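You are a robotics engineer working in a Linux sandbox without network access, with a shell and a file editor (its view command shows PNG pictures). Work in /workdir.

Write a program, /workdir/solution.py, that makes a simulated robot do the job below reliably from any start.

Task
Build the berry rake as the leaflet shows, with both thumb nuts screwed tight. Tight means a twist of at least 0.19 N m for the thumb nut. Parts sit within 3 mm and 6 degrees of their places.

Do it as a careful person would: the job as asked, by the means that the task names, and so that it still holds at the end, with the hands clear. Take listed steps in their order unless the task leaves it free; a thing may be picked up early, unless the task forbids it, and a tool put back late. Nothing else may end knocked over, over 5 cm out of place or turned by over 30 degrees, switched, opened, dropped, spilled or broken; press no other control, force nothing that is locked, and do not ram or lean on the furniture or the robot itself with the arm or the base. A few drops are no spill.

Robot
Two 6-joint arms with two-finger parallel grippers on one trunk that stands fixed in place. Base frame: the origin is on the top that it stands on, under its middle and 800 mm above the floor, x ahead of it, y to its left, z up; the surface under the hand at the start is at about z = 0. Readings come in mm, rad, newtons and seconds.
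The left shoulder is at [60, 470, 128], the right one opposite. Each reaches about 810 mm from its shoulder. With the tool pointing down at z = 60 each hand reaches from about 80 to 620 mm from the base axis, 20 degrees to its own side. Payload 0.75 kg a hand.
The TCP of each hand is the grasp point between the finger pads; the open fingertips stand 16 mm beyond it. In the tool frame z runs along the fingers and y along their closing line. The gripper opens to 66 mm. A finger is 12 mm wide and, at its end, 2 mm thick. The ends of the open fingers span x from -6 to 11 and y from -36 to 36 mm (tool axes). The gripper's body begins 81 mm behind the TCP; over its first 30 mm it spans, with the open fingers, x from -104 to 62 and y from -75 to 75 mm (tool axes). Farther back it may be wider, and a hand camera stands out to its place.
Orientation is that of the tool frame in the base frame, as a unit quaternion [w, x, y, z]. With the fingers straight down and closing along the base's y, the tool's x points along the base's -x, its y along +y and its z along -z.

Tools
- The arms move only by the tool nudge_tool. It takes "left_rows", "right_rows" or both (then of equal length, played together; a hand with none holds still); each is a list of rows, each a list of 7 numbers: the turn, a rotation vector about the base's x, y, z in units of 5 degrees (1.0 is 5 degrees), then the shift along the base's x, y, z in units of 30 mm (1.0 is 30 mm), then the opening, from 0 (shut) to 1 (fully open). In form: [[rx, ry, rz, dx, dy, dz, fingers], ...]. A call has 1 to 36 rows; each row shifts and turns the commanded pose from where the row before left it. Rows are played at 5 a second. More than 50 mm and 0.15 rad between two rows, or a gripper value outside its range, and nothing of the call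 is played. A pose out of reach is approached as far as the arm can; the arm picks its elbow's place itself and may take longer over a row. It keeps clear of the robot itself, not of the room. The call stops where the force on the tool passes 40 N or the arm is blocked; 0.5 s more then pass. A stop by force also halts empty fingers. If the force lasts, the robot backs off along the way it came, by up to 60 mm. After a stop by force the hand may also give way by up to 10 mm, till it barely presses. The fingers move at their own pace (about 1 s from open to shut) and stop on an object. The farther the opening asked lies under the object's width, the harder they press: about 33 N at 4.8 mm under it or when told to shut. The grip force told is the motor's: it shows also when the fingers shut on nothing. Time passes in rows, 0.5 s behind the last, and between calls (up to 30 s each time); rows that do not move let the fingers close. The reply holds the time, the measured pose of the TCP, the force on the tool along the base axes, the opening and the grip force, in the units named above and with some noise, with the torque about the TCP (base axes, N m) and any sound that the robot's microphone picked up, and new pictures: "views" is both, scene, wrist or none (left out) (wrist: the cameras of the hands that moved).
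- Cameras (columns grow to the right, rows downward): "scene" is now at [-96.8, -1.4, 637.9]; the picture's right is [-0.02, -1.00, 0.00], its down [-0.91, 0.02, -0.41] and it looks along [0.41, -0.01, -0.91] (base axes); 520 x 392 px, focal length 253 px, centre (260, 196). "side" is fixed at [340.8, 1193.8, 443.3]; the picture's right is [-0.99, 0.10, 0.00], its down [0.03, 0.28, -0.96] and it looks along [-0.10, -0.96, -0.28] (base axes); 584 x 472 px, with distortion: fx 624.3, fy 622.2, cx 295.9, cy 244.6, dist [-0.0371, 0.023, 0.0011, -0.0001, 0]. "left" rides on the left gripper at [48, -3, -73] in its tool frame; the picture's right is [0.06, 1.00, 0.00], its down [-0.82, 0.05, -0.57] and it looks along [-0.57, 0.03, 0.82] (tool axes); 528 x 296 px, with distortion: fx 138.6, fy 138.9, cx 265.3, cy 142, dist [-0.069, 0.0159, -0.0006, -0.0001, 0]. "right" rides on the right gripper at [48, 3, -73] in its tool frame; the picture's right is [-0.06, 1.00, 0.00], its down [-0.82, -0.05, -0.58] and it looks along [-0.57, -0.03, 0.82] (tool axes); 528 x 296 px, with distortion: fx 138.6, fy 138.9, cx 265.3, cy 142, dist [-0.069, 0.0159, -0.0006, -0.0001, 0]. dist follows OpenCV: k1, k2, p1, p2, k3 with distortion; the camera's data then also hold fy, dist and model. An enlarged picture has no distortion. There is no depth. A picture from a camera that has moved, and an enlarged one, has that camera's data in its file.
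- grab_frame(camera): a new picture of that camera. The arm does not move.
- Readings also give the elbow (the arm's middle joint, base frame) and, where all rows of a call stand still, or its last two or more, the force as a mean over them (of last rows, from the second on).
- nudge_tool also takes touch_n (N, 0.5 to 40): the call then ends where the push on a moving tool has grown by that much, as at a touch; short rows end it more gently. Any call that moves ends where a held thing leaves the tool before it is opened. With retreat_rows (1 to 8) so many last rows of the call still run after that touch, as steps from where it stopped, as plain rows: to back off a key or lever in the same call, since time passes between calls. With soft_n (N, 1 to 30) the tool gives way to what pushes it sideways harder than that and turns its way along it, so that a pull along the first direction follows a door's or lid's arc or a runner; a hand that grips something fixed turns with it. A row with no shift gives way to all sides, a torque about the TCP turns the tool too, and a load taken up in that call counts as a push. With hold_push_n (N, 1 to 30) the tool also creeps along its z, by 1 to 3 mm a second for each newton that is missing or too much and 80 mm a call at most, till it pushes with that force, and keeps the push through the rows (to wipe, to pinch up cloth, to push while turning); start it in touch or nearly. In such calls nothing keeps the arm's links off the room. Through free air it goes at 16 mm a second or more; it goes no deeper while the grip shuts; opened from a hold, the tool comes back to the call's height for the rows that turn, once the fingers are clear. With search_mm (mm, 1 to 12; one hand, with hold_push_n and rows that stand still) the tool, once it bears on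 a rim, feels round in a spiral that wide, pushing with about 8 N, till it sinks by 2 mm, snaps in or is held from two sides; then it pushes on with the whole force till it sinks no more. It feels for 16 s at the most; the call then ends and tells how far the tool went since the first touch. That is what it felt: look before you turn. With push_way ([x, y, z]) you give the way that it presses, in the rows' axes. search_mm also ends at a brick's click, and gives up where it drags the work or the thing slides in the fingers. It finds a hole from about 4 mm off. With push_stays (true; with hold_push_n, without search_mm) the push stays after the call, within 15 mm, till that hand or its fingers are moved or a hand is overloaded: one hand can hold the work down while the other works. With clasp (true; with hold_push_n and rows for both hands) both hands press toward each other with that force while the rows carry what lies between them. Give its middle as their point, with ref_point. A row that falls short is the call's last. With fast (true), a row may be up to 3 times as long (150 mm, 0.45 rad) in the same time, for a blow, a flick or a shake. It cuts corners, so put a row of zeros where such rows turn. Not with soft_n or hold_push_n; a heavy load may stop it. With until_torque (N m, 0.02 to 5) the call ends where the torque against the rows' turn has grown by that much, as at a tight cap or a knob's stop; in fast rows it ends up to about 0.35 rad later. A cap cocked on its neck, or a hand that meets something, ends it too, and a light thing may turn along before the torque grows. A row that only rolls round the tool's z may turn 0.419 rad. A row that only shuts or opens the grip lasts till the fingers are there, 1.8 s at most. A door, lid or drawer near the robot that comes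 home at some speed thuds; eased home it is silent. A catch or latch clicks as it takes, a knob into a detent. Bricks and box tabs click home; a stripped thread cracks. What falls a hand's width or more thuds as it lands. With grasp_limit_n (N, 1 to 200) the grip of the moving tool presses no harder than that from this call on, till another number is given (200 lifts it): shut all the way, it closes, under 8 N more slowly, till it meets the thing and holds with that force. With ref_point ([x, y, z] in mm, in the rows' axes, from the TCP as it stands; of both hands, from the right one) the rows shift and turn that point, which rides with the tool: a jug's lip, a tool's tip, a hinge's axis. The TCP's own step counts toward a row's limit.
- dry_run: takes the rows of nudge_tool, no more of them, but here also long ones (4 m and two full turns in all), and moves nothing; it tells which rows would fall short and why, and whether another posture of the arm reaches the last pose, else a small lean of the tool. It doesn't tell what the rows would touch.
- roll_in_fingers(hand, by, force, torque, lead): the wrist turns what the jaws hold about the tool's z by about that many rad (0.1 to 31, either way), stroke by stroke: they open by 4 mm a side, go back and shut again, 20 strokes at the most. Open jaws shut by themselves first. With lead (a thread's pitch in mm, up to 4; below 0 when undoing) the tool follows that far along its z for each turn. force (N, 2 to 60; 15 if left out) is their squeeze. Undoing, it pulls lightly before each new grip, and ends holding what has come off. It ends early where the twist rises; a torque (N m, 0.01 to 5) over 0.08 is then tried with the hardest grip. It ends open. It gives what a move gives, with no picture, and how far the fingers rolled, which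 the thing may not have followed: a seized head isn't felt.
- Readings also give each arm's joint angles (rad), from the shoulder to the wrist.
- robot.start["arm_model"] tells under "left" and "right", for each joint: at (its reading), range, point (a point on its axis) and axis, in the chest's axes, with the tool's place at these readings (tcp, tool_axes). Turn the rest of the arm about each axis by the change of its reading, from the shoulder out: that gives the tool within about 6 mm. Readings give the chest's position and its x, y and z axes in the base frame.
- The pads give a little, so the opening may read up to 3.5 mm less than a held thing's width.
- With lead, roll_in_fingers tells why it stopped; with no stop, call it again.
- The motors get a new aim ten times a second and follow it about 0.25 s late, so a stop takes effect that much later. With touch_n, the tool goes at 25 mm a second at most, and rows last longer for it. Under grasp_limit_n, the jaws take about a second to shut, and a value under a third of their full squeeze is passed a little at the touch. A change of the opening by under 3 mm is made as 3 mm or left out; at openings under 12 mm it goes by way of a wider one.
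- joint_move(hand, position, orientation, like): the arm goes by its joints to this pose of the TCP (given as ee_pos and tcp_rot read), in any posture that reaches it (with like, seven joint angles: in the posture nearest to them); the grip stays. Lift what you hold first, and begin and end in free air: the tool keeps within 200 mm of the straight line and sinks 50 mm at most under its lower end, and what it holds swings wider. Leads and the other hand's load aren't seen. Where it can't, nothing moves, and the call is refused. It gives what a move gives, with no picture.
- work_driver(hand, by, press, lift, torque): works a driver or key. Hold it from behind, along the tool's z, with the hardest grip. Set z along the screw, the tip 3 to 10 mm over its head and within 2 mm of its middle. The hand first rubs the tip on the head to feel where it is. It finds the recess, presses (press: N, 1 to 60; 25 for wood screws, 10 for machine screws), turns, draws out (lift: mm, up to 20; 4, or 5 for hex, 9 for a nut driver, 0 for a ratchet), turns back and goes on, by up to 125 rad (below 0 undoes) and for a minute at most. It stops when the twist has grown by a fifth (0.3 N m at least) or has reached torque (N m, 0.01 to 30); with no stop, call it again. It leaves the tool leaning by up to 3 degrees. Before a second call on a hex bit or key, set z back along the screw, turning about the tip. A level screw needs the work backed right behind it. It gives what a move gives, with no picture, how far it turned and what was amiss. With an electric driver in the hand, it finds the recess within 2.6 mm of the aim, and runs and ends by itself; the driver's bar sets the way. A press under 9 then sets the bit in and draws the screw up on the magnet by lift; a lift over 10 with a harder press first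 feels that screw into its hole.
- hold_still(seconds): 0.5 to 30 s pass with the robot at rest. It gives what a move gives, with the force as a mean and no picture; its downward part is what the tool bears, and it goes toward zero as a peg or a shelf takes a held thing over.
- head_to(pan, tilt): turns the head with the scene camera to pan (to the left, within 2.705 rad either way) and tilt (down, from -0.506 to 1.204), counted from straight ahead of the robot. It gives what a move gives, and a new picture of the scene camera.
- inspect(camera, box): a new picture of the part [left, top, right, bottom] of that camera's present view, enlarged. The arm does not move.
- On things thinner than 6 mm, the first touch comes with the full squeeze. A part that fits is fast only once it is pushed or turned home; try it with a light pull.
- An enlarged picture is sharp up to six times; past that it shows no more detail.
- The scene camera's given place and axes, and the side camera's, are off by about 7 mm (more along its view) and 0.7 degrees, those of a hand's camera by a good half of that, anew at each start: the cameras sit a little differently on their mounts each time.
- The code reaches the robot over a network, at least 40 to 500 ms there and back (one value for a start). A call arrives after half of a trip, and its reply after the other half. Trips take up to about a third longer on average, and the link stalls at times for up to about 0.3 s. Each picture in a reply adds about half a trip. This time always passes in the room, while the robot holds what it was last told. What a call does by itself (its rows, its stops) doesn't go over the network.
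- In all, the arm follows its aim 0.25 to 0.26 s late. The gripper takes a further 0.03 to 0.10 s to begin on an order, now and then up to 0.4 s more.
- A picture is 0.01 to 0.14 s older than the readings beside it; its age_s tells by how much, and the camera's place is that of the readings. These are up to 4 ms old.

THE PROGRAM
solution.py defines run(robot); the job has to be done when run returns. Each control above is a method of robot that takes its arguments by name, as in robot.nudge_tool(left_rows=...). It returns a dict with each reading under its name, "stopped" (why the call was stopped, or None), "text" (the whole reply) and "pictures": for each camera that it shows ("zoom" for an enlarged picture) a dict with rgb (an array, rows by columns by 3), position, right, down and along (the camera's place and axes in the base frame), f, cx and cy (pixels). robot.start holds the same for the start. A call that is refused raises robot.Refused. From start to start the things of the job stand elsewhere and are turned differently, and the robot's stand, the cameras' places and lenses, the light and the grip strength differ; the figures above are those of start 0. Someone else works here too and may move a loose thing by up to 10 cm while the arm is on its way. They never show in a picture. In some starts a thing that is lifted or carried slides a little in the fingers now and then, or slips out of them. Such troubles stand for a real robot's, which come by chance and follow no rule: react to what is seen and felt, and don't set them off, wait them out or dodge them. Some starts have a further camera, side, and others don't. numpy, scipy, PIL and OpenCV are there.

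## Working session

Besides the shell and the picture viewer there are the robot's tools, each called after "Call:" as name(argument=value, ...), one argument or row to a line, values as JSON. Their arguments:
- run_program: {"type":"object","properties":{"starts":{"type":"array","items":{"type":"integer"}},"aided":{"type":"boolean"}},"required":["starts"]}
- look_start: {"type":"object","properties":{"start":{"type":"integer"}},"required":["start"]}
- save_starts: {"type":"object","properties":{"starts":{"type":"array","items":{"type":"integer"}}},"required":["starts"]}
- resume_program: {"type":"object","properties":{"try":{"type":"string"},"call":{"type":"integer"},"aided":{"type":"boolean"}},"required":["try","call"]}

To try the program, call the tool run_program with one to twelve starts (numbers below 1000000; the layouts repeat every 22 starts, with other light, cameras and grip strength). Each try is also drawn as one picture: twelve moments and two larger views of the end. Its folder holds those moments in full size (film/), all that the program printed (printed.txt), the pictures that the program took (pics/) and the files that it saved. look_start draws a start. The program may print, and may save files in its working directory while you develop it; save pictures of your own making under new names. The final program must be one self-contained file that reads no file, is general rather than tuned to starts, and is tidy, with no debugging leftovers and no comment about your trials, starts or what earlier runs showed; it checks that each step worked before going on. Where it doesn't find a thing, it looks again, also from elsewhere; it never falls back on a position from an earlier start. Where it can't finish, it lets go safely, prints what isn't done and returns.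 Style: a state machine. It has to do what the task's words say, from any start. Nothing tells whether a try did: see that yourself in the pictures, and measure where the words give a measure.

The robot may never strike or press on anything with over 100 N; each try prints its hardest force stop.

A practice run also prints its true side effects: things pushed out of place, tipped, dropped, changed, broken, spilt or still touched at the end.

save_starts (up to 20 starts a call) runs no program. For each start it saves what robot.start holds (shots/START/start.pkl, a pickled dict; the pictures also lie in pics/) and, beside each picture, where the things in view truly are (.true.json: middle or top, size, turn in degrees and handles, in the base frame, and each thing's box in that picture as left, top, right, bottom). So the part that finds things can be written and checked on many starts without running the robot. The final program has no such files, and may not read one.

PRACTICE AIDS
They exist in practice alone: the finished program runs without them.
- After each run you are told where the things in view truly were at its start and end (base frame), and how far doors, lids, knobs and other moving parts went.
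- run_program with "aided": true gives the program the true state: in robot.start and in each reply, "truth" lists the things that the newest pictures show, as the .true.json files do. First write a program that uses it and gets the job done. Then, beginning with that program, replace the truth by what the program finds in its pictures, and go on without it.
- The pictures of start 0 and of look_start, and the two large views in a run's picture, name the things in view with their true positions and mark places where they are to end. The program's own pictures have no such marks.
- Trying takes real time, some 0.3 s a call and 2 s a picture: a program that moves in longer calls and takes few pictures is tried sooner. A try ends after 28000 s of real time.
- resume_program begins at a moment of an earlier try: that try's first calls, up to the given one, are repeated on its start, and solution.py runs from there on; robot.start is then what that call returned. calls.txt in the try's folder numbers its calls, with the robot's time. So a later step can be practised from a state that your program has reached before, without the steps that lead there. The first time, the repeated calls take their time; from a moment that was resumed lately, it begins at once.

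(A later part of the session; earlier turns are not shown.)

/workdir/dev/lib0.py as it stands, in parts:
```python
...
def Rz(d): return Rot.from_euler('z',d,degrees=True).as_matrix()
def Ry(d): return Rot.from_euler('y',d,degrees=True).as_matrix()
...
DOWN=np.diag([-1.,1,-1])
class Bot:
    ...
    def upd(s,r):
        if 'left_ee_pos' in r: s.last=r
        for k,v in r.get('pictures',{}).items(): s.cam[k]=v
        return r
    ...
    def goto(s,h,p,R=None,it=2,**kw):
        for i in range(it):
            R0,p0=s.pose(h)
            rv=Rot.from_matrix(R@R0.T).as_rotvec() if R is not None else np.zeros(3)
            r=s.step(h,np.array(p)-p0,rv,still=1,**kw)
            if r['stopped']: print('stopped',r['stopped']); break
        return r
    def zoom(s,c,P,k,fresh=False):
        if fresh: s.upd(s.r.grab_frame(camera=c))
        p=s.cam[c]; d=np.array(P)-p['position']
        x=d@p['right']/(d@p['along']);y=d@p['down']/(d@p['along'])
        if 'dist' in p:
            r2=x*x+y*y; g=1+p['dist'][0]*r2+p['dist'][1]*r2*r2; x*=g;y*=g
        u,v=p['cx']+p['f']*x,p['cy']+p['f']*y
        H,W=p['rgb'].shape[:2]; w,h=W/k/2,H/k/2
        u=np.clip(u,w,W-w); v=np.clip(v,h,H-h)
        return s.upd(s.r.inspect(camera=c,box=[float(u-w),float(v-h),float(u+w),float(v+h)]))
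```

View /tmp/o.png

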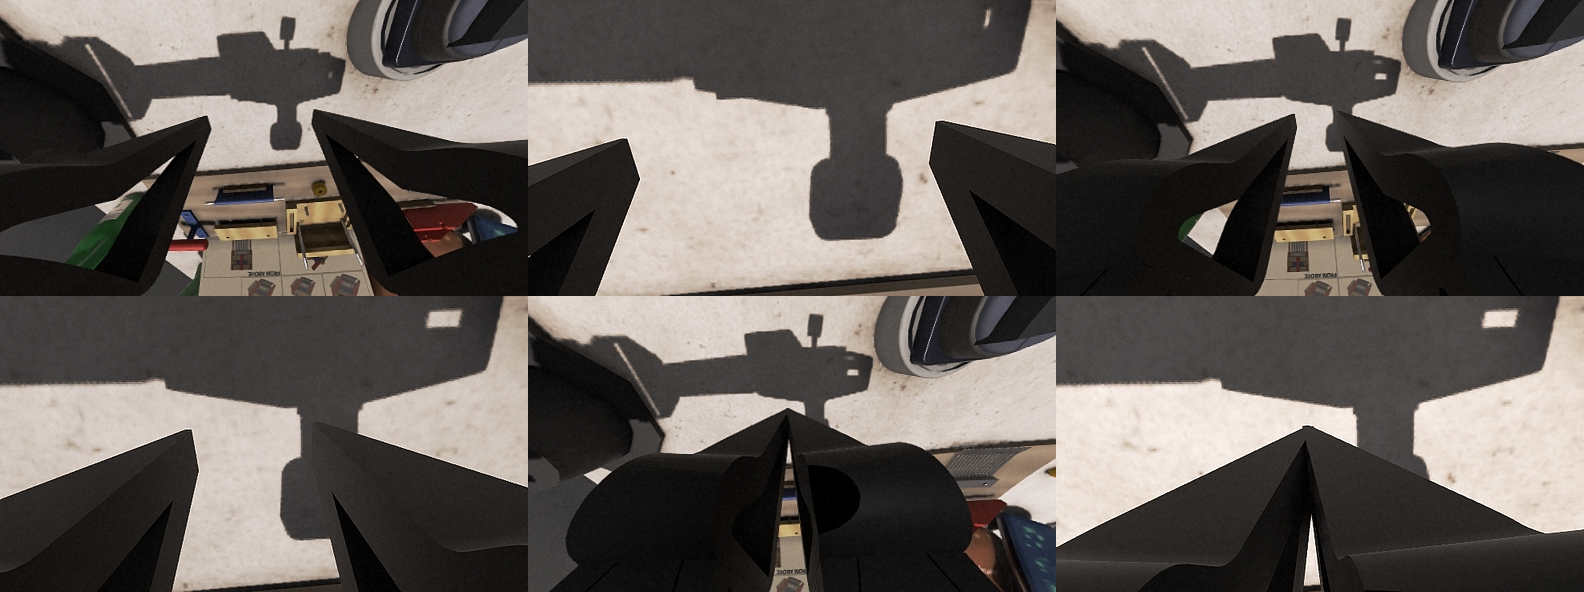

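View /tmp/o2.png

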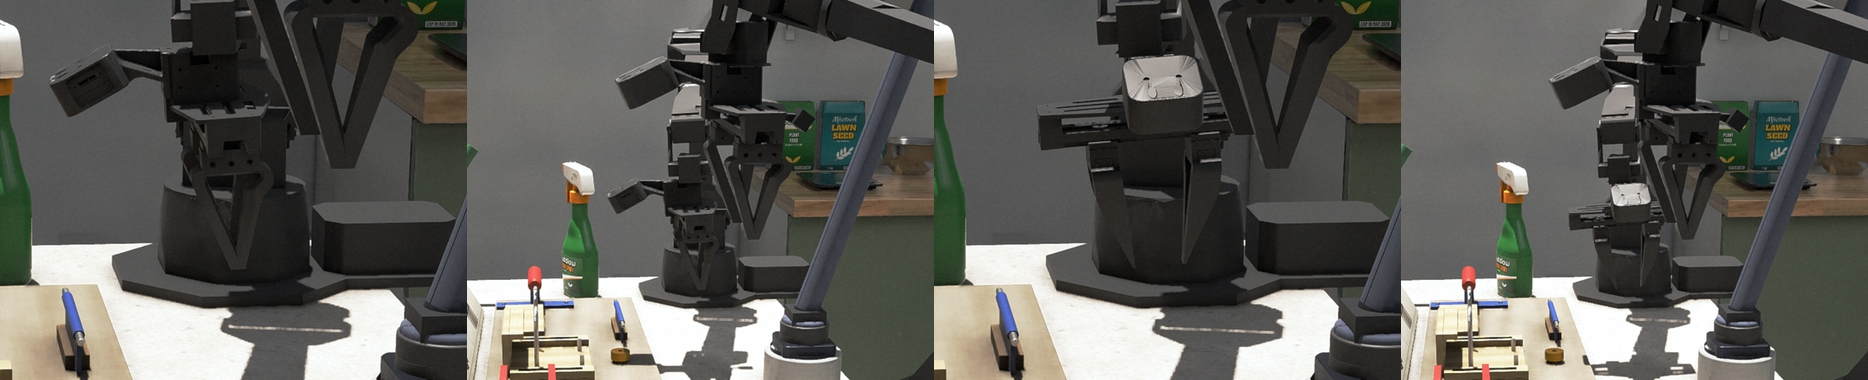

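```bash
cd /workdir; mkdir -p src; cat > src/10_geom.py <<'E'
import numpy as np
import cv2
from scipy.spatial import ConvexHull
from scipy.spatial.transform import Rotation


# ---------------------------------------------------------------- poses (4 x 4, mm)

def pose(x=0.0, y=0.0, z=0.0, rx=0.0, ry=0.0, rz=0.0):
    """A pose from a place and turns in degrees about x, then y, then z."""
    T = np.eye(4)
    T[:3, :3] = Rotation.from_euler('xyz', [rx, ry, rz], degrees=True).as_matrix()
    T[:3, 3] = x, y, z
    return T


def frame(R, p):
    T = np.eye(4)
    T[:3, :3], T[:3, 3] = R, p
    return T


def inv(T):
    return frame(T[:3, :3].T, -T[:3, :3].T @ T[:3, 3])


def apply(T, P):
    return np.asarray(P, float) @ T[:3, :3].T + T[:3, 3]


def unit(v):
    v = np.asarray(v, float)
    return v / np.maximum(np.linalg.norm(v, axis=-1, keepdims=True), 1e-12)


def turn_matrix(vector):
    return cv2.Rodrigues(np.asarray(vector, float))[0]


def turn_vector(R):
    return Rotation.from_matrix(R[:3, :3]).as_rotvec()


def twisted(T, twist, pivot):
    """T turned by twist[:3] (rad) about pivot and then shifted by twist[3:]."""
    R = turn_matrix(twist[:3])
    return frame(R @ T[:3, :3], R @ (T[:3, 3] - pivot) + pivot + twist[3:])


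def twist_between(A, B, pivot=None):
    """The twist that takes A to B, about pivot (A's origin if left out)."""
    pivot = A[:3, 3] if pivot is None else pivot
    M = B @ inv(A)
    return np.r_[turn_vector(M), apply(M, pivot) - pivot]


def shifted(T, x=0.0, y=0.0, z=0.0):
    return pose(x, y, z) @ T


def yaw_of(T):
    return float(np.degrees(np.arctan2(T[1, 0], T[0, 0])))


def tilt_of(T):
    return float(np.degrees(np.arccos(np.clip(T[2, 2], -1, 1))))


def wrap(angle, period=360.0):
    return (angle + period / 2) % period - period / 2


# ---------------------------------------------------------------- shapes

class Solid:
    """A convex solid: its bounding planes and its edges."""

    def __init__(self, points, drawn=True):
        self.points, self.drawn = np.asarray(points, float), drawn
        hull = ConvexHull(self.points)
        faces = hull.equations
        self.planes = faces[np.unique(faces.round(4) + 0.0, axis=0, return_index=True)[1]]
        self.edges = []
        for i, (corners, others) in enumerate(zip(hull.simplices, hull.neighbors)):
            for k, j in enumerate(others):
                if j > i and faces[i, :3] @ faces[j, :3] < 0.9999:
                    a, b = self.points[np.delete(corners, k)]
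                    self.edges.append((a, b, faces[i, :3], faces[j, :3]))

    def holds(self, P, margin=0.0):
        return (P @ self.planes[:, :3].T + self.planes[:, 3] < margin).all(axis=1)


def box(xs, ys, zs, drawn=True):
    return Solid([(x, y, z) for x in xs for y in ys for z in zs], drawn)


def slab(outline, ys, drawn=True):
    """An outline in x and z, drawn out along y."""
    return Solid([(x, y, z) for x, z in outline for y in ys], drawn)


def lathe(profile, place=None, sides=24, drawn=True):
    """A turned solid about the z of place, from (radius, height) pairs."""
    angles = np.arange(sides) * 2 * np.pi / sides
    points = [(r * np.cos(a), r * np.sin(a), z) for r, z in profile for a in angles]
    return Solid(points if place is None else apply(place, points), drawn)


def rod(a, b, radius, sides=8, drawn=True):
    a, b = np.asarray(a, float), np.asarray(b, float)
    turn = Rotation.align_vectors([b - a], [[0, 0, 1]])[0].as_matrix()
    return lathe([(radius, 0), (radius, np.linalg.norm(b - a))], frame(turn, a), sides, drawn)


class Shape:
    """Convex solids and the rims of bores, with sample points along all their edges."""
    STEP = 2.5

    def __init__(self, solids, bores=()):
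        self.solids = list(solids)
        rows = [self._edge_rows(s) for s in self.solids if s.drawn]
        rows += [self._rim_rows(*bore) for bore in bores]
        self.rows = np.vstack(rows) if rows else np.zeros((0, 14))
        corners = np.vstack([s.points for s in self.solids])
        self.low, self.high = corners.min(axis=0), corners.max(axis=0)

    def _edge_rows(self, solid):
        """Per sample: point, tangent, both face normals, length, and whether only an outline shows it."""
        rows = []
        for a, b, n1, n2 in solid.edges:
            length = np.linalg.norm(b - a)
            count = max(1, int(round(length / self.STEP)))
            rest = np.r_[(b - a) / length, n1, n2, length / count, n1 @ n2 > 0.85]
            points = a + np.outer((np.arange(count) + 0.5) / count, b - a)
            rows.append(np.c_[points, np.tile(rest, (count, 1))])
        rows = np.vstack(rows)
        P, n1, n2 = rows[:, :3], rows[:, 6:9], rows[:, 9:12]
        out, across = unit(n1 + n2), unit(n1 - n2)
        covered = np.zeros((3, len(rows)), bool)
        for other in self.solids:
            if other is not solid:
                for k, way in enumerate((out, across, -across)):
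                    covered[k] |= other.holds(P + 0.2 * way)
        free = ~covered.any(axis=0)
        crease = covered[0] & (covered[1] ^ covered[2])
        return rows[free | crease]

    @staticmethod
    def _rim_rows(centre, radius, up):
        angles = np.arange(20) * 2 * np.pi / 20
        ring = np.c_[np.cos(angles), np.sin(angles), 0 * angles]
        normal = np.tile([0.0, 0.0, up], (20, 1))
        return np.c_[centre + radius * ring, np.cross(normal, ring), normal, normal,
                     np.full(20, 2 * radius * 2 * np.pi / 20), np.zeros(20)]

    def hides(self, P, eye):
        """Which of the points this shape hides from the eye, all in the shape's frame."""
        hidden = np.zeros(len(P), bool)
        near = np.flatnonzero(_pierces(np.r_[np.c_[np.eye(3), -self.high], np.c_[-np.eye(3), self.low]], P, eye, 0.0))
        for solid in self.solids:
            if len(near):
                hit = _pierces(solid.planes, P[near], eye, 0.12)
                hidden[near[hit]] = True
                near = near[~hit]
        return hidden


def _pierces(planes, P, eye, shrink):
    start = P @ planes[:, :3].T + (planes[:, 3] + shrink)
    slope = (planes[:, :3] @ eye + planes[:, 3] + shrink) - start
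    slope[np.abs(slope) < 1e-9] = 1e-9
    t = -start / slope
    enter = np.maximum(np.where(slope < 0, t, 0).max(axis=1), 0)
    return enter < np.minimum(np.where(slope > 0, t, 1).min(axis=1), 1)
E
cat > src/20_vision.py <<'E'


# ---------------------------------------------------------------- pictures and model fitting

class View:
    """A picture with its camera; place is the camera's pose in the frame that one works in."""
    BINS = 8

    def __init__(self, picture, place=None):
        self.rgb = np.ascontiguousarray(picture['rgb'][:, :, :3]).astype(np.float32)
        self.height, self.width = self.rgb.shape[:2]
        self.focal = np.array([picture['f'], picture.get('fy', picture['f'])], float)
        self.centre = np.array([picture['cx'], picture['cy']], float) - 0.5
        self.dist = picture.get('dist')
        self.place = camera_pose(picture) if place is None else place
        self._oriented = None

    @property
    def eye(self):
        return self.place[:3, 3]

    def project(self, P):
        Q = (np.asarray(P, float) - self.eye) @ self.place[:3, :3]
        xy = Q[..., :2] / np.maximum(Q[..., 2:], 1e-3)
        if self.dist is not None:
            r2 = np.minimum((xy ** 2).sum(axis=-1, keepdims=True), 6.0)
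            xy = xy * (1 + self.dist[0] * r2 + self.dist[1] * r2 ** 2)
        return xy * self.focal + self.centre

    def ray(self, uv):
        xy = (np.asarray(uv, float) - self.centre) / self.focal
        return np.concatenate([xy, np.ones_like(xy[..., :1])], axis=-1) @ self.place[:3, :3].T

    def on_level(self, uv, z):
        ray = self.ray(uv)
        return self.eye + ray * (z - self.eye[2]) / ray[..., 2:]

    def inside(self, uv, border=3):
        return ((uv >= border) & (uv <= np.array([self.width, self.height]) - 1 - border)).all(axis=-1)

    def sample(self, uv):
        flat = uv.reshape(len(uv), -1, 2).astype(np.float32)
        colours = cv2.remap(self.rgb, flat, None, cv2.INTER_LINEAR, borderMode=cv2.BORDER_REPLICATE)
        return colours.reshape(uv.shape[:-1] + (3,))

    def oriented(self):
        """Half-size maps of edge strength, one for each direction of the edge's normal."""
        if self._oriented is None:
            log = np.log(cv2.GaussianBlur(self.rgb, (0, 0), 0.9) + 14)
            gx, gy = (_tinted(cv2.Sobel(log, cv2.CV_32F, a, 1 - a) / 4) for a in (1, 0))
            xx, xy, yy = ((a * b).sum(axis=2) for a, b in ((gx, gx), (gx, gy), (gy, gy)))
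            power = np.hypot(xx - yy, 2 * xy)
            angle = 0.5 * np.arctan2(2 * xy, xx - yy)
            strength = power / (power + 0.10 ** 2)
            maps = []
            for k in range(self.BINS):
                layer = (strength * np.cos(angle - k * np.pi / self.BINS) ** 8).astype(np.float32)
                layer = cv2.GaussianBlur(cv2.dilate(layer, np.ones((3, 3))), (0, 0), 1.2)[::2, ::2]
                maps.append(layer - 0.6 * cv2.blur(layer, (15, 15)))
            self._oriented = np.array(maps)
        return self._oriented


def camera_pose(picture):
    axes = np.array([picture['right'], picture['down'], picture['along']], float).T
    return frame(Rotation.from_matrix(axes).as_matrix(), picture['position'])


def _tinted(change):
    """A change of colour with the change of hue stressed, as shadows change mostly brightness."""
    grey = change.mean(axis=-1, keepdims=True)
    return 0.577 * grey + 1.3 * (change - grey)


def spread(tilt, yaw, lateral, height):
    """Standard deviations of a pose in degrees and mm, as a twist."""
    return np.r_[np.radians([tilt, tilt, yaw]), lateral, lateral, height]


class Outline:
    """The edge samples of a group of shapes that one view shows."""

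    def __init__(self, view, group, T, occluders, limit):
        everything = [(shape, T @ place) for shape, place in group] + list(occluders)
        points, tangents, lengths = [], [], []
        for shape, place in group:
            rows, here = shape.rows, T @ place
            sight = unit(apply(inv(here), view.eye) - rows[:, :3])
            f1, f2 = (sight * rows[:, 6:9]).sum(axis=1), (sight * rows[:, 9:12]).sum(axis=1)
            rows = rows[np.where(rows[:, 13] > 0, f1 * f2 < 0, np.maximum(f1, f2) > 0.03)]
            P = apply(here, rows[:, :3])
            keep = view.inside(view.project(P)) & ((P - view.eye) @ view.place[:3, 2] > 15)
            points.append(P[keep])
            tangents.append(rows[keep, 3:6] @ here[:3, :3].T)
            lengths.append(rows[keep, 12])
        P, D, length = np.vstack(points), np.vstack(tangents), np.concatenate(lengths)
        pixels = np.linalg.norm(view.project(P + D * 0.1) - view.project(P), axis=1) * 10 * length
        chance = np.minimum(pixels / 4, 1)
        chance *= min(1.0, 1.5 * limit / max(chance.sum(), 1))
        keep = (np.arange(len(P)) * 0.6180339887) % 1 < chance
        P, D = P[keep], D[keep]
        for shape, place in everything:
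            back = inv(place)
            keep = ~shape.hides(apply(back, P), apply(back, view.eye))
            P, D = P[keep], D[keep]
        self.view, self.P, self.D = view, apply(inv(T), P), D @ T[:3, :3]

    def at(self, T):
        """The samples' places, pixels and picture normals with the group at T."""
        P = apply(T, self.P)
        uv = self.view.project(P)
        along = unit(self.view.project(P + self.D @ T[:3, :3].T * 0.1) - uv)
        return P, uv, np.c_[-along[:, 1], along[:, 0]]

    def slopes(self, P, normal, pivot):
        """How far each sample moves along its normal for a twist about pivot."""
        uv = self.view.project(P)
        g = np.stack([((self.view.project(P + 0.05 * e) - uv) * normal).sum(axis=1) / 0.05 for e in np.eye(3)], axis=1)
        return np.c_[np.cross(P - pivot, g), g]

    def edges(self, uv, normal, reach):
        """Offsets and strengths of the picture's edges along each normal."""
        steps = np.arange(-reach - 3, reach + 4)
        along = np.c_[normal[:, 1], -normal[:, 0]]
        grid = (uv[:, None, None] + steps[None, :, None, None] * normal[:, None, None]
                + np.array([-2.0, -1, 0, 1, 2])[None, None, :, None] * along[:, None, None])
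        profile = self.view.sample(grid).mean(axis=2)
        change = profile[:, 3:-1] - profile[:, 1:-3]
        level = (profile[:, 4:] + profile[:, :-4]) / 2 + 14
        size = np.linalg.norm(change, axis=2)
        before, here, after = size[:, :-2], size[:, 1:-1], size[:, 2:]
        power = (_tinted(change / level)[:, 1:-1] ** 2).sum(axis=2)
        strength = power / (power + 0.09 ** 2) * (0.6 + 0.4 * power / (power + 0.4 ** 2))
        strength *= (here >= before) & (here > after)
        offset = np.clip(0.5 * (before - after) / np.minimum(before - 2 * here + after, -1e-6), -0.5, 0.5)
        return steps[3:-3] + offset, strength


class Fit:
    """A fitted pose, the share of its edges that the pictures bear out, and how sure it is."""

    def __init__(self, T, match=0.0, count=0, sigma=None, merit=-np.inf):
        self.T, self.match, self.count, self.sigma, self.merit = T, match, count, sigma, merit


class Fitter:
    """Fits a rigid group of shapes to views, given a guess and its spread about a pivot."""

    def __init__(self, views, group, guess, sigma, occluders=(), pivot=None, axes=None):
        self.views, self.guess, self.occluders = views, guess, occluders
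        self.group = [(group, np.eye(4))] if isinstance(group, Shape) else group
        self.pivot = guess[:3, 3] if pivot is None else np.asarray(pivot, float)
        self.root = np.kron(np.eye(2), np.eye(3) if axes is None else axes[:3, :3]) * sigma
        self.stiffness = np.linalg.inv(self.root @ self.root.T)

    def outlines(self, T, limit):
        found = [Outline(view, self.group, T, self.occluders, limit) for view in self.views]
        return [o for o in found if len(o.P) > 3]

    def refine(self, T, widths=(3.0, 2.0, 1.3, 0.9, 0.7), limit=700):
        """Pulls the outline onto the nearest edges, with ever less tolerance."""
        result, outlines = Fit(T), []
        for stage, width in enumerate(widths):
            if stage % 3 == 0:
                outlines = self.outlines(T, limit)
            if not outlines:
                return Fit(T)
            J, offsets, strengths = [], [], []
            for outline in outlines:
                P, uv, normal = outline.at(T)
                offset, strength = outline.edges(uv, normal, int(2.5 * width + 1.5))
                J.append(outline.slopes(P, normal, self.pivot))
                offsets.append(offset)
                strengths.append(strength * outline.view.inside(uv)[:, None])
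            J, offsets, strengths = np.vstack(J), np.vstack(offsets), np.vstack(strengths)
            strayed, step = twist_between(self.guess, T, self.pivot), np.zeros(6)
            for _ in range(5):
                pull = strengths * np.exp(-0.5 * ((offsets - (J @ step)[:, None]) / width) ** 2)
                share = pull / (pull.sum(axis=1, keepdims=True) + 0.25)
                gain = 0.15 / width ** 2
                H = gain * (J.T * share.sum(axis=1)) @ J + self.stiffness
                step = np.linalg.solve(H, gain * J.T @ (share * offsets).sum(axis=1) - self.stiffness @ strayed)
            T = twisted(T, step, self.pivot)
            strayed += step
            match = float(pull.max(axis=1).mean())
            merit = match - 0.004 * strayed @ self.stiffness @ strayed
            result = Fit(T, match, len(J), np.sqrt(np.diag(np.linalg.inv(H))), merit)
        return result

    def guesses(self, tries, keep):
        """The most promising poses: draws from the spread, each slid over the first view."""
        outline = Outline(self.views[0], self.group, self.guess, self.occluders, 220)
        if len(outline.P) < 10:
            return []
        view, maps = outline.view, outline.view.oriented()
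        P, uv, _ = outline.at(self.guess)
        slide = np.array([outline.slopes(P, np.tile(e, (len(P), 1)), self.pivot).mean(axis=0) for e in np.eye(2)]) @ self.root
        solve = np.linalg.pinv(slide)
        reach = int(np.clip(1.5 * np.linalg.norm(slide, axis=1).max(), 3, 60))
        padded = np.pad(maps, ((0, 0), (reach, reach), (reach, reach)))
        moves = 2.0 * np.stack(np.meshgrid(*[np.arange(-reach, reach + 1)] * 2), axis=-1)
        cost = 0.004 * ((moves @ solve.T) ** 2).sum(axis=-1)
        draws = np.random.default_rng(0).normal(size=(tries, 6)) * 1.2
        draws[0] = 0
        found = []
        for draw in draws - draws @ (solve @ slide).T:
            T = twisted(self.guess, self.root @ draw, self.pivot)
            _, uv, normal = outline.at(T)
            ok = view.inside(uv, 1)
            bins = np.round(np.arctan2(normal[ok, 1], normal[ok, 0]) * View.BINS / np.pi).astype(int) % View.BINS
            score = np.zeros(cost.shape, np.float32)
            for k, (u, v) in zip(bins, np.round(uv[ok] / 2).astype(int)):
                score += padded[k, v:v + 2 * reach + 1, u:u + 2 * reach + 1]
            score = score / len(uv) - cost - 0.002 * draw @ draw
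            best = np.unravel_index(score.argmax(), score.shape)
            found.append((score[best], T, uv.mean(axis=0) + moves[best]))
        poses = []
        for _, T, aim in sorted(found, key=lambda f: -f[0])[:keep]:
            for _ in range(2):
                T = twisted(T, self.root @ solve @ (aim - outline.at(T)[1].mean(axis=0)), self.pivot)
            poses.append(T)
        return poses

    def search(self, tries=60, keep=6, seeds=()):
        """The best fit anywhere within the spread."""
        starts = [self.guess] + list(seeds) + self.guesses(tries, keep)
        best = max((self.refine(T, (5.0, 3.5, 2.4, 1.6, 1.1), 300) for T in starts), key=lambda f: f.merit)
        return self.refine(best.T, (1.6, 1.1, 0.8, 0.7))
E
cat > dev/models_param.py <<'E'
DIM=dict(zb=10,zr=20,yi=55.3,xr=48,s0=-42.8,s1=38,sy0=61.5,sy1=70,zl=66,yl=60.6,xl=30.6,xw=48.8,zl0=59,xs=14.6,ys=50,xp=-43.6,yp=35,zp=28,rs=3,rp=3,Y=76,X=57.5,zs=98,
 bx=32.5,by=0,
 tipz=18.5,kx=-11.5,nx=10.5,nw=3.3,nz=46.5,nc=2.2,sh=56,sz0=10,st=4,sL=90,s1x=30,s2x=85,sy=240,
 hy=210,hl=40.5,hg=5,hw=11,hz=29,
 gl=69.5,gp=2.5,gt=4,gb=52.5,gth=1.5,gx=-75,gy=-150,ghl=40,ghg=2.5,ghw=8.5,ghz=25,
 tl=72,tw=29,tt=10,thx=15,tr=3.75,tx=65,ty=-172,tz=23,
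 hpl=62,hpw=13,hpt=6,hr=3.75,hpr=9,hgr=11,hgz=47,hgl=45,hgc=3,hx=48,hyy=-300,
 cl=53,cw=11,ch=14,cr=3.75,tr0=1.25,tz0=5,tk=-66,te=-80.5,tz1=11,tsp=7,
 nr=13,nh=16,ncz=5,ncr=7,nhr=3)
def models(d):
    g=type('o',(),d); M={}
    s=[box((-g.X,g.X),(-g.Y,g.Y),(0,g.zb)),box((g.xw,g.X),(-g.yl,g.yl),(g.zb,g.zl)),box((g.xl,g.xw),(-g.yl,g.yl),(g.zl0,g.zl))]
    for k in(1,-1):
        s+=[box((-g.X,g.xr),(k*g.yi,k*g.sy0),(g.zb,g.zr)),box((-g.X,g.xr),(k*g.sy1,k*g.Y),(g.zb,g.zr)),
            box((-g.X,g.s0),(k*g.sy0,k*g.sy1),(g.zb,g.zr)),box((g.s1,g.xr),(k*g.sy0,k*g.sy1),(g.zb,g.zr)),
            lathe([(g.rs,g.zb),(g.rs,g.zs-1),(g.rs-1,g.zs)],pose(g.xs,k*g.ys)),lathe([(g.rp,g.zb),(g.rp,g.zp-1.5),(g.rp-1.2,g.zp)],pose(g.xp,k*g.yp))]
    M['body']=Shape(s)
    t=(-g.st,g.st)
    M['side']=Shape([slab([(-g.sL,g.sz0),(-g.sL,g.tipz),(g.kx,g.sh),(g.nx-g.nw-g.nc,g.sh),(g.nx-g.nw,g.sh-g.nc),(g.nx-g.nw,g.sz0)],t),
        box((g.nx-g.nw,g.nx+g.nw),t,(g.sz0,g.nz)),
        slab([(g.nx+g.nw,g.sz0),(g.nx+g.nw,g.sh-g.nc),(g.nx+g.nw+g.nc,g.sh),(g.sL,g.sh),(g.sL,g.sz0)],t),box((-10,70),t,(0,g.sz0))])
    Y=pose(rx=-90)
    M['gate']=Shape([lathe([(g.gp,-g.gl),(g.gp,g.gl)],Y),lathe([(g.gt,-g.gb),(g.gt,g.gb)],Y),box((-g.gth,g.gth),(-g.gb,g.gb),(-30,-2))])
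    M['top']=Shape([box((-g.tw,g.tw),(-g.tl,g.tl),(0,g.tt))],[((g.thx,k*50,g.tt),g.tr,1) for k in(1,-1)])
    M['handle']=Shape([box((-g.hpw,g.hpw),(-g.hpl,g.hpl),(0,g.hpt)),lathe([(g.hpr,g.hpt),(g.hpr,g.hgz)]),
        lathe([(g.hgr-g.hgc,-g.hgl),(g.hgr,g.hgc-g.hgl),(g.hgr,g.hgl-g.hgc),(g.hgr-g.hgc,g.hgl)],pose(z=g.hgz,ry=90))],[((0,k*50,g.hpt),g.hr,1) for k in(1,-1)])
    s=[box((-g.cw,g.cw),(-g.cl,g.cl),(0,g.ch))]
    for i in range(-7,8):
        s+=[rod((-g.cw,i*g.tsp,g.tz0),(g.tk,i*g.tsp,g.tz0),g.tr0,12),rod((g.tk,i*g.tsp,g.tz0),(g.te,i*g.tsp,g.tz1),g.tr0,12)]
    M['comb']=Shape(s,[((0,k*35,g.ch),g.cr,1) for k in(1,-1)])
    M['nut']=Shape([lathe([(g.nr,g.ncz),(g.nr,g.nh)]),lathe([(g.ncr,0),(g.ncr,g.ncz)])],[((0,0,g.nh),g.nhr,1),((0,0,0),g.nhr,-1)])
    s=[box((-112.5,112.5),(-350,350),(0,13))]
    for x in(g.s1x,g.s2x):
        for k in(1,-1): s.append(box((x+k*g.hg,x+k*g.hw),(g.hy-g.hl,g.hy+g.hl),(13,g.hz)))
    for k in(1,-1): s.append(box((g.gx+k*g.ghg,g.gx+k*g.ghw),(g.gy-g.ghl,g.gy+g.ghl),(13,g.ghz)))
    M['board']=Shape(s)
    H=[(M['board'],pose()),(M['body'],pose(g.bx,g.by,13)),(M['side'],pose(g.s1x,g.sy,13,rz=-90)),(M['side'],pose(g.s2x,g.sy,13,rz=-90)),
       (M['gate'],pose(g.gx,g.gy,43)),(M['top'],pose(g.tx,g.ty,g.tz)),(M['handle'],pose(g.hx,g.hyy,13,rz=90))]
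    return M,H
E
cat > dev/dv.py <<'E'
import json,glob,pickle,time,sys,os
from PIL import Image
for f in sorted(glob.glob('/workdir/src/[12]*.py')): exec(open(f).read())
def load(path):
    path=path.replace('.png','')
    p=json.load(open(path+'.json')); p['rgb']=np.array(Image.open(path+'.png').convert('RGB')); return p
def overlay(view,items,occ=(),s=2,gamma=0.7):
    im=(255*(view.rgb/255)**gamma).astype(np.uint8); im=cv2.resize(im,None,fx=s,fy=s,interpolation=cv2.INTER_CUBIC)
    for n,(g,T) in enumerate(items):
        g=[(g,np.eye(4))] if isinstance(g,Shape) else g
        others=[(sh,TT@pl) for m,(gg,TT) in enumerate(items) if m!=n for sh,pl in ([(gg,np.eye(4))] if isinstance(gg,Shape) else gg)]
        o=Outline(view,g,T,list(occ)+others,5000)
        for u,v in o.at(T)[1]:
            cv2.circle(im,(int(((u+.5)*s-.5)*16),int(((v+.5)*s-.5)*16)),14,[(0,255,0),(0,255,255),(255,0,255)][n%3],-1,cv2.LINE_AA,4)
    return im
def tile(ims,cols,out='/tmp/o.png'):
    w=max(i.shape[1] for i in ims);h=max(i.shape[0] for i in ims)
    W=np.zeros((h*((len(ims)+cols-1)//cols),w*cols,3),np.uint8)
    for k,i in enumerate(ims): W[h*(k//cols):h*(k//cols)+i.shape[0],w*(k%cols):w*(k%cols)+i.shape[1]]=i
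    Image.fromarray(W).save(out)
def tw(t): return np.r_[np.degrees(t[:3]),t[3:]].round(2)
np.set_printoptions(suppress=True,linewidth=200,precision=2)
E
cat > /tmp/t1.py <<'E'
exec(open('/workdir/dev/dv.py').read()); exec(open('/workdir/dev/models_param.py').read())
t=time.time(); M,H=models(DIM); print(time.time()-t,{k:len(m.rows) for k,m in M.items()})
P='/workdir/runs/003_start0/pics/'
W0=pose(298,-55,0)
vs=[View(load(P+f'{i:03d}_zoom')) for i in range(5,13)]
t=time.time();f=Fitter(vs,H,W0,spread(1,1,8,8)).search(); print(time.time()-t,f.match,f.count,tw(twist_between(W0,f.T)),tw(f.sigma))
ims=[overlay(v,[(H,f.T)],s=1.5) for v in (vs[0],vs[1],vs[3],vs[5])]
tile(ims,2)
ims=[]
for i in (26,33,40,47,54,61,68):
    v=View(load(P+f'{i:03d}_zoom')); tool=v.place@inv(frame(np.array([[-0.06,1,0],[-0.82,-0.05,-0.58],[-0.57,-0.03,0.82]]).T,[48,3,-73]))
    fing=Shape([Solid([(x,k*y,z) for x,y,z in [(-8,31,18),(13,31,18),(-8,38,18),(13,38,18),(-30,31,-60),(33,31,-60),(-30,65,-60),(33,65,-60)]],False) for k in(1,-1)])
    t=time.time();f=Fitter([v],H,W0,spread(3,3,6,6),[(fing,tool)],pivot=tool[:3,3]).search(); print(i,round(time.time()-t,2),round(f.match,2),f.count,tool[:3,3],tw(twist_between(W0,f.T,tool[:3,3])),tw(f.sigma))
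    ims.append(overlay(v,[(H,f.T)],[(fing,tool)],s=1.5))
tile(ims[:6],2,'/tmp/o2.png')
E
python3 /tmp/t1.py
```

```text
0.16223883628845215 {'body': 3701, 'side': 413, 'gate': 1436, 'top': 380, 'handle': 1580, 'comb': 5848, 'nut': 280, 'board': 2452}
1.4818899631500244 0.5705871136463557 5595 [-0.05  0.19  0.37 -0.23 -0.74 -4.33] [0.02 0.04 0.01 0.07 0.03 0.09]
26 0.28 0.59 505 [300.84 -54.55 147.62] [-2.04 -4.01  1.67 -2.87 -0.09  4.96] [0.18 0.27 0.06 0.55 0.41 0.23]
33 0.33 0.66 779 [330.86 -79.1  149.21] [-1.98 -4.1   1.68  4.56 -2.82  5.17] [0.1  0.1  0.07 0.21 0.2  0.21]
40 0.26 0.65 356 [ 300.31 -354.67  117.74] [-3.85 -2.05  2.7  -2.44 -5.36  6.94] [0.33 0.22 0.18 0.38 0.6  0.37]
47 0.27 0.73 466 [ 345.33 -353.97  118.1 ] [-3.37 -2.5   2.77  3.54 -7.44  7.09] [0.16 0.09 0.08 0.17 0.23 0.21]
54 0.26 0.67 497 [ 340.73 -226.95   99.26] [-2.9  -2.85  2.89 -2.67 -2.94  6.65] [0.22 0.16 0.1  0.21 0.56 0.15]
61 0.26 0.51 370 [ 218.61 -207.98   94.75] [-1.89 -4.22  3.09 -1.34 -2.5   5.33] [0.77 0.44 0.12 0.69 1.09 0.71]
68 0.26 0.54 310 [232.84 -67.52  69.03] [-1.33 -3.41  2.86 -2.79 -0.59  5.53] [0.3  0.36 0.07 0.31 0.32 0.29]
```

View /tmp/o2.png

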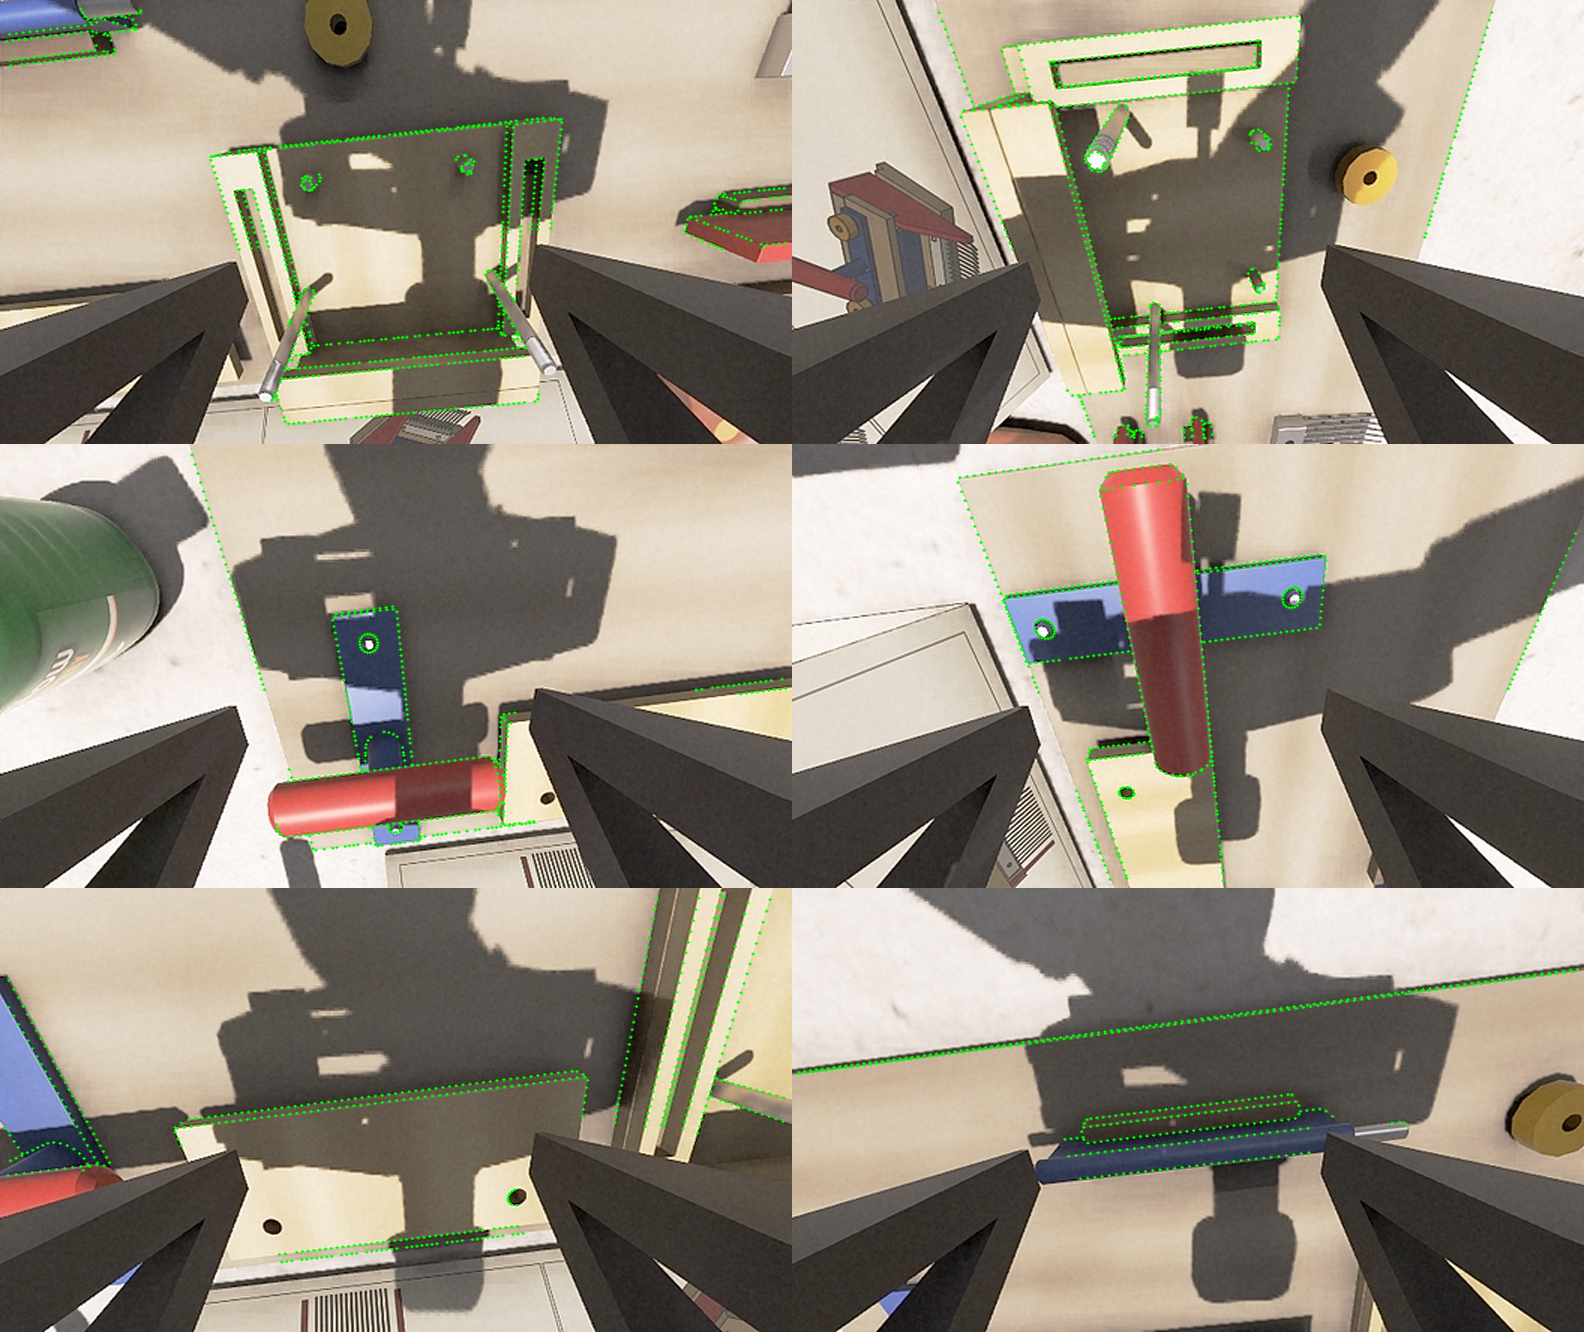

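```bash
cd /workdir; cat > dev/e3.py <<'E'
import pickle
def run(robot):
    b=Bot(robot)
    yb={1:-255}[1]
    b.goto('left',[160,330,280],DOWN,it=1)
    b.goto('right',[120,-420,280],DOWN,it=1)
    b.upd(robot.head_to(pan=-0.45,tilt=0.92))
    log=[]
    pics=[]
    for P in ([330,yb,60],[355,yb+205,40],[355,yb+285,40],[223,yb-150,30],[363,yb-172,28],[287,8,21],[227,-75,20]):
        pics.append(b.zoom('scene',P,6)['pictures']['zoom'])
    log.append(('scene',dict(b.last,pictures=None),pics))
    pics=[]
    for P in ([330,yb,60],[355,yb+205,40],[223,yb-150,30],[346,yb-300,42],[287,8,21],[227,-75,20]):
        pics.append(b.zoom('side',P,6)['pictures']['zoom'])
    log.append(('side',dict(b.last,pictures=None),pics))
    L=[([300,yb,145],0,0),([340,yb,145],0,0),([330,yb-20,145],90,0),([330,yb+20,145],-90,0),([300,yb,145],180,0),([250,yb,90],0,-25),
       ([300,yb+230,110],0,0),([290,yb+210,80],0,-30),([355,yb+200,110],90,0),([355,yb+250,110],-90,0),
       ([250,-75,70],0,0),([250,-75,70],90,0),([250,-75,70],-90,0),([230,-75,70],180,0),([280,5,60],0,0),([260,5,50],0,-35),
       ([200,yb-150,85],0,0),([223,yb-150,85],90,0),([223,yb-150,85],-90,0),([223,yb-150,85],180,0),
       ([363,yb-172,100],0,0),([363,yb-160,100],90,0),([363,yb-172,100],-90,0),
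       ([346,yb-300,110],90,0),([330,yb-300,110],0,0),([330,yb-290,110],45,0)]
    for p,psi,pit in L:
        R=Rz(psi)@Ry(pit)@DOWN
        R0,p0=b.pose('right')
        b.goto('right',[p0[0],p0[1],175],R0,it=1)
        b.goto('right',[p[0],p[1],175],Rz(45)@DOWN,it=1)
        b.goto('right',[p[0],p[1],175],R,it=1)
        r=b.goto('right',p,R)
        pics=[]
        for bx in ([132,20,396,168],[140,20,272,94],[256,20,388,94],[140,86,272,160],[256,86,388,160]):
            pics.append(robot.inspect(camera='right',box=bx)['pictures']['zoom'])
        log.append(('right',dict(b.last,pictures=None),pics))
    pickle.dump((robot.start['arm_model'],log),open('log.pkl','wb'))
E
cat dev/lib0.py dev/e3.py > solution.py
```

```text
(no output)
```

Call:
run_program(
  starts=[1],
)

```text
start 1: the program ran to its end; ended at 280 s after 276 calls; force stops 0; side effects: none; picture: runs/005_start1/film.png
truly, at the start (base frame, mm): steel comb middle [227.0, -75.0, 20.0], turned -90.0 degrees; red side middle [383.0, -15.0, 41.0], turned -90.0 degrees; red side middle [328.0, -15.0, 41.0], turned -90.0 degrees; blue gate middle [223.0, -405.0, 30.0], turned -90.0 degrees; top board middle [363.0, -427.0, 28.0], turned -90.0 degrees; rake handle middle [346.0, -555.0, 42.0], turned 0.0 degrees; thumb nut middle [263.0, 126.0, 8.0], turned 93.0 degrees; thumb nut middle [287.0, 8.0, 21.0], turned -174.0 degrees; measuring jug middle [475.0, 440.0, 73.0], turned 0.0 degrees; plant label middle [328.0, 435.0, 1.0], turned -90.0 degrees; ball of twine middle [326.0, 346.0, 35.0], turned -88.0 degrees; dry leaf middle [426.0, 639.0, 2.0], turned -48.0 degrees; potting scoop middle [215.0, 364.0, 21.0], turned -91.0 degrees; measuring spoon middle [510.0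, 306.0, 4.0], turned -25.0 degrees; rake body middle [330.0, -255.0, 62.0], turned -90.0 degrees; mycorrhizae pouch middle [459.0, 178.0, 54.0], turned -121.0 degrees
truly, at the end (base frame, mm): steel comb middle [227.0, -75.0, 20.0], turned -90.0 degrees; red side middle [383.0, -15.0, 41.0], turned -90.0 degrees; red side middle [328.0, -15.0, 41.0], turned -90.0 degrees; blue gate middle [223.0, -405.0, 30.0], turned -90.0 degrees; top board middle [363.0, -427.0, 28.0], turned -90.0 degrees; rake handle middle [346.0, -555.0, 42.0], turned 0.0 degrees; thumb nut middle [263.0, 126.0, 8.0], turned 93.0 degrees; thumb nut middle [287.0, 8.0, 21.0], turned -174.0 degrees; small spray bottle middle [270.0, -685.0, 112.0], turned 110.0 degrees; berry rake leaflet middle [525.0, -355.0, 133.0], turned -90.0 degrees; potting scoop middle [215.0, 364.0, 21.0], turned -91.0 degrees; ball of twine middle [326.0, 346.0, 35.0], turned -88.0 degrees; rake body middle [330.0, -255.0, 62.0], turned -90.0 degrees; rake parts board middle [298.0, -255.0, 15.0], turned -90.0 degrees; plant label middle [328.0, 435.0, 1.0], turned -90.0 degrees; watering can middle [660.0, -630.0, 151.0], turned 7.0 degrees
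truly, parts that move: small spray bottle trigger turns from 0 (shut) to 20 (open) degrees: -0 at the start, -0 to -0 on the way, -0 at the end
```

```bash
cd /workdir; cat > /tmp/t2.py <<'E'
exec(open('/workdir/dev/dv.py').read()); exec(open('/workdir/dev/models_param.py').read())
M,H=models(DIM)
H=H+[(M['comb'],pose(263-298-1.5,180,13)),(M['nut'],pose(287-298,263,13))]
am,log=pickle.load(open('/workdir/runs/005_start1/log.pkl','rb'))
W0=pose(298,-255,0)
fing=Shape([Solid([(x,k*y,z) for x,y,z in [(-8,29,20),(13,29,20),(-8,40,20),(13,40,20),(-30,29,-60),(33,29,-60),(-30,70,-60),(33,70,-60)]],False) for k in(1,-1)])
def toolof(r,h): 
    q=r[h+'_tcp_rot']; return frame(Rotation.from_quat(q[1:]+q[:1]).as_matrix(),r[h+'_ee_pos'])
out=[];ims=[]
for kind,r,pics in log:
    vs=[View(p) for p in pics]
    if kind=='right':
        tool=toolof(r,'right'); occ=[(fing,tool)]
        f=Fitter(vs[:1],H,W0,spread(3,3,6,6),occ,pivot=tool[:3,3]).search()
        f=Fitter(vs,H,f.T,spread(3,3,6,6),occ,pivot=tool[:3,3]).refine(f.T)
        print(len(out),round(f.match,2),f.count,tool[:3,3],np.array(r['right_joint angles']),tw(twist_between(W0,f.T,tool[:3,3])))
        ims.append(overlay(vs[0],[(H,f.T)],occ,s=1))
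    else:
        occ=[]
        f=Fitter(vs,H,W0,spread(1,1,8,8)).search()
        print(len(out),round(f.match,2),f.count,tw(twist_between(W0,f.T)))
    out.append((kind,r,pics,f.T))
pickle.dump(out,open('/tmp/fits5.pkl','wb'))
tile(ims[5:17],3)
E
python3 /tmp/t2.py
```

```text
0 0.61 6050 [  0.2    0.79  -0.09 -17.83   8.66 -13.23]
1 0.5 4847 [  0.36  -0.09   0.21   9.02   5.73 -12.48]
2 0.56 1768 [ 299.3 -253.5  144.9] [ 0.73 -0.07  0.    1.94  0.01  1.28  0.73] [ 0.16  0.11 -2.57  1.6  -2.3  -4.09]
3 0.59 1806 [ 339.4 -253.3  144.9] [0.66 0.02 0.   1.83 0.   1.29 0.66] [ 0.14  0.1  -2.58  1.07 -1.58 -3.63]
4 0.66 1792 [ 329.  -274.8  143. ] [ 0.63 -0.04  0.    1.91 -0.01  1.28 -0.94] [-0.33  0.6  -2.59 -0.34  0.03 -4.02]
5 0.61 1818 [ 330.7 -235.9  141.8] [0.71 0.04 0.   1.82 0.   1.29 2.29] [-0.11 -0.18 -2.61  0.25 -3.67 -3.99]
6 0.6 1608 [ 299.8 -255.1  145. ] [ 0.73 -0.09  0.    1.95 -0.    1.27 -2.42] [-0.65 -0.07 -2.63 -1.63 -2.09 -3.97]
7 0.52 926 [ 250.2 -255.5   89.5] [ 1.11 -0.24  0.    2.38 -0.52  0.87  1.43] [ 1.16  0.26 -2.21  3.57 -3.47 -3.25]
8 0.5 1594 [300.3 -25.1 105.4] [ 1.08  0.56  0.    1.15 -0.    1.43  1.08] [ 0.18  0.32 -2.71  3.02 -2.69 -4.53]
9 0.49 1153 [287.9 -45.7  78.6] [ 1.28  0.41  0.    1.61 -0.58  1.05  1.55] [ 1.06 -0.12 -2.31  4.85 -3.22 -3.77]
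10 0.5 1734 [353.5 -56.5 104.4] [ 0.95  0.58  0.    1.14  0.    1.44 -0.62] [-0.68  0.5  -2.49  0.76 -0.36 -3.82]
11 0.52 1154 [353.7  -3.4 109.9] [ 1.01  0.76  0.    0.79 -0.    1.59  2.58] [ 0.54 -0.3  -2.58  0.7  -4.63 -3.63]
12 0.36 2170 [247.8 -79.1  66.2] [1.12 0.36 0.   1.62 0.   1.17 1.13] [-0.24 -1.15 -2.61  1.7  -2.73 -4.21]
13 0.48 1992 [247.2 -79.7  65. ] [ 1.13  0.36  0.    1.62 -0.01  1.17 -0.45] [-0.06  0.41 -2.53  1.21 -1.39 -4.84]
14 0.5 1971 [250.1 -74.5  69.6] [1.12 0.36 0.   1.62 0.   1.16 2.69] [-0.25  0.43 -3.    1.88 -4.26 -4.27]
15 0.38 1955 [227.8 -76.6  68.8] [ 1.17  0.34  0.    1.66  0.    1.15 -1.98] [ 0.5  -0.17 -2.69 -0.76 -4.33 -5.04]
16 0.5 1407 [278.9   1.8  62.3] [1.14 0.65 0.   1.16 0.   1.34 1.14] [ 0.07  0.35 -2.75  3.55 -2.65 -4.6 ]
17 0.52 1090 [260.5   1.3  46.3] [ 1.39  0.58  0.    1.46 -0.68  1.1   1.71] [ 1.57 -0.12 -1.9   5.69 -3.11 -3.14]
18 0.55 974 [ 199.8 -405.1   84.1] [ 0.44 -0.59  0.    2.6   0.    1.14  0.44] [ 0.35  1.81 -2.57  2.95 -1.55 -3.48]
19 0.52 799 [ 223.7 -404.4   85. ] [ 0.38 -0.5   0.    2.54  0.    1.1  -1.2 ] [-0.93  0.52 -2.47 -0.41  1.1  -4.09]
20 0.49 750 [ 223.1 -405.    84.7] [ 0.38 -0.5   0.    2.54  0.    1.1   1.94] [ 0.53 -0.48 -2.59 -0.68 -3.77 -4.52]
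21 0.47 651 [ 222.2 -405.1   84.3] [ 0.38 -0.51  0.    2.55 -0.    1.1  -2.76] [-0.39 -0.54 -2.78 -2.79 -1.54 -4.26]
22 0.63 1175 [ 362.7 -429.2   98.6] [ 0.13 -0.08  0.    2.11 -0.    1.11  0.15] [ 0.62  0.63 -2.58  1.32 -1.13 -3.46]
23 0.71 727 [ 363.6 -415.5   98.9] [ 0.18 -0.07  0.    2.1   0.    1.11 -1.4 ] [ 0.29  0.83 -2.58 -0.39  0.38 -3.92]
24 0.66 712 [ 362.6 -426.7  100.1] [ 0.14 -0.08  0.    2.1   0.01  1.11  1.71] [-0.06 -0.15 -2.62 -0.62 -2.11 -3.73]
25 0.66 1041 [ 346.2 -555.2  109.2] [-0.29 -0.11  0.    2.11 -0.01  1.15 -1.85] [ 0.31  0.6  -2.63 -0.25  2.18 -3.66]
26 0.63 835 [ 330.6 -554.9  108.7] [-0.3  -0.16  0.    2.16  0.    1.14 -0.3 ] [ 0.21  0.52 -2.74  1.94  1.19 -3.92]
27 0.57 1085 [ 329.4 -543.   109. ] [-0.27 -0.17  0.    2.17  0.    1.15 -1.06] [ 0.33  0.76 -2.7   1.04  1.62 -3.32]
```

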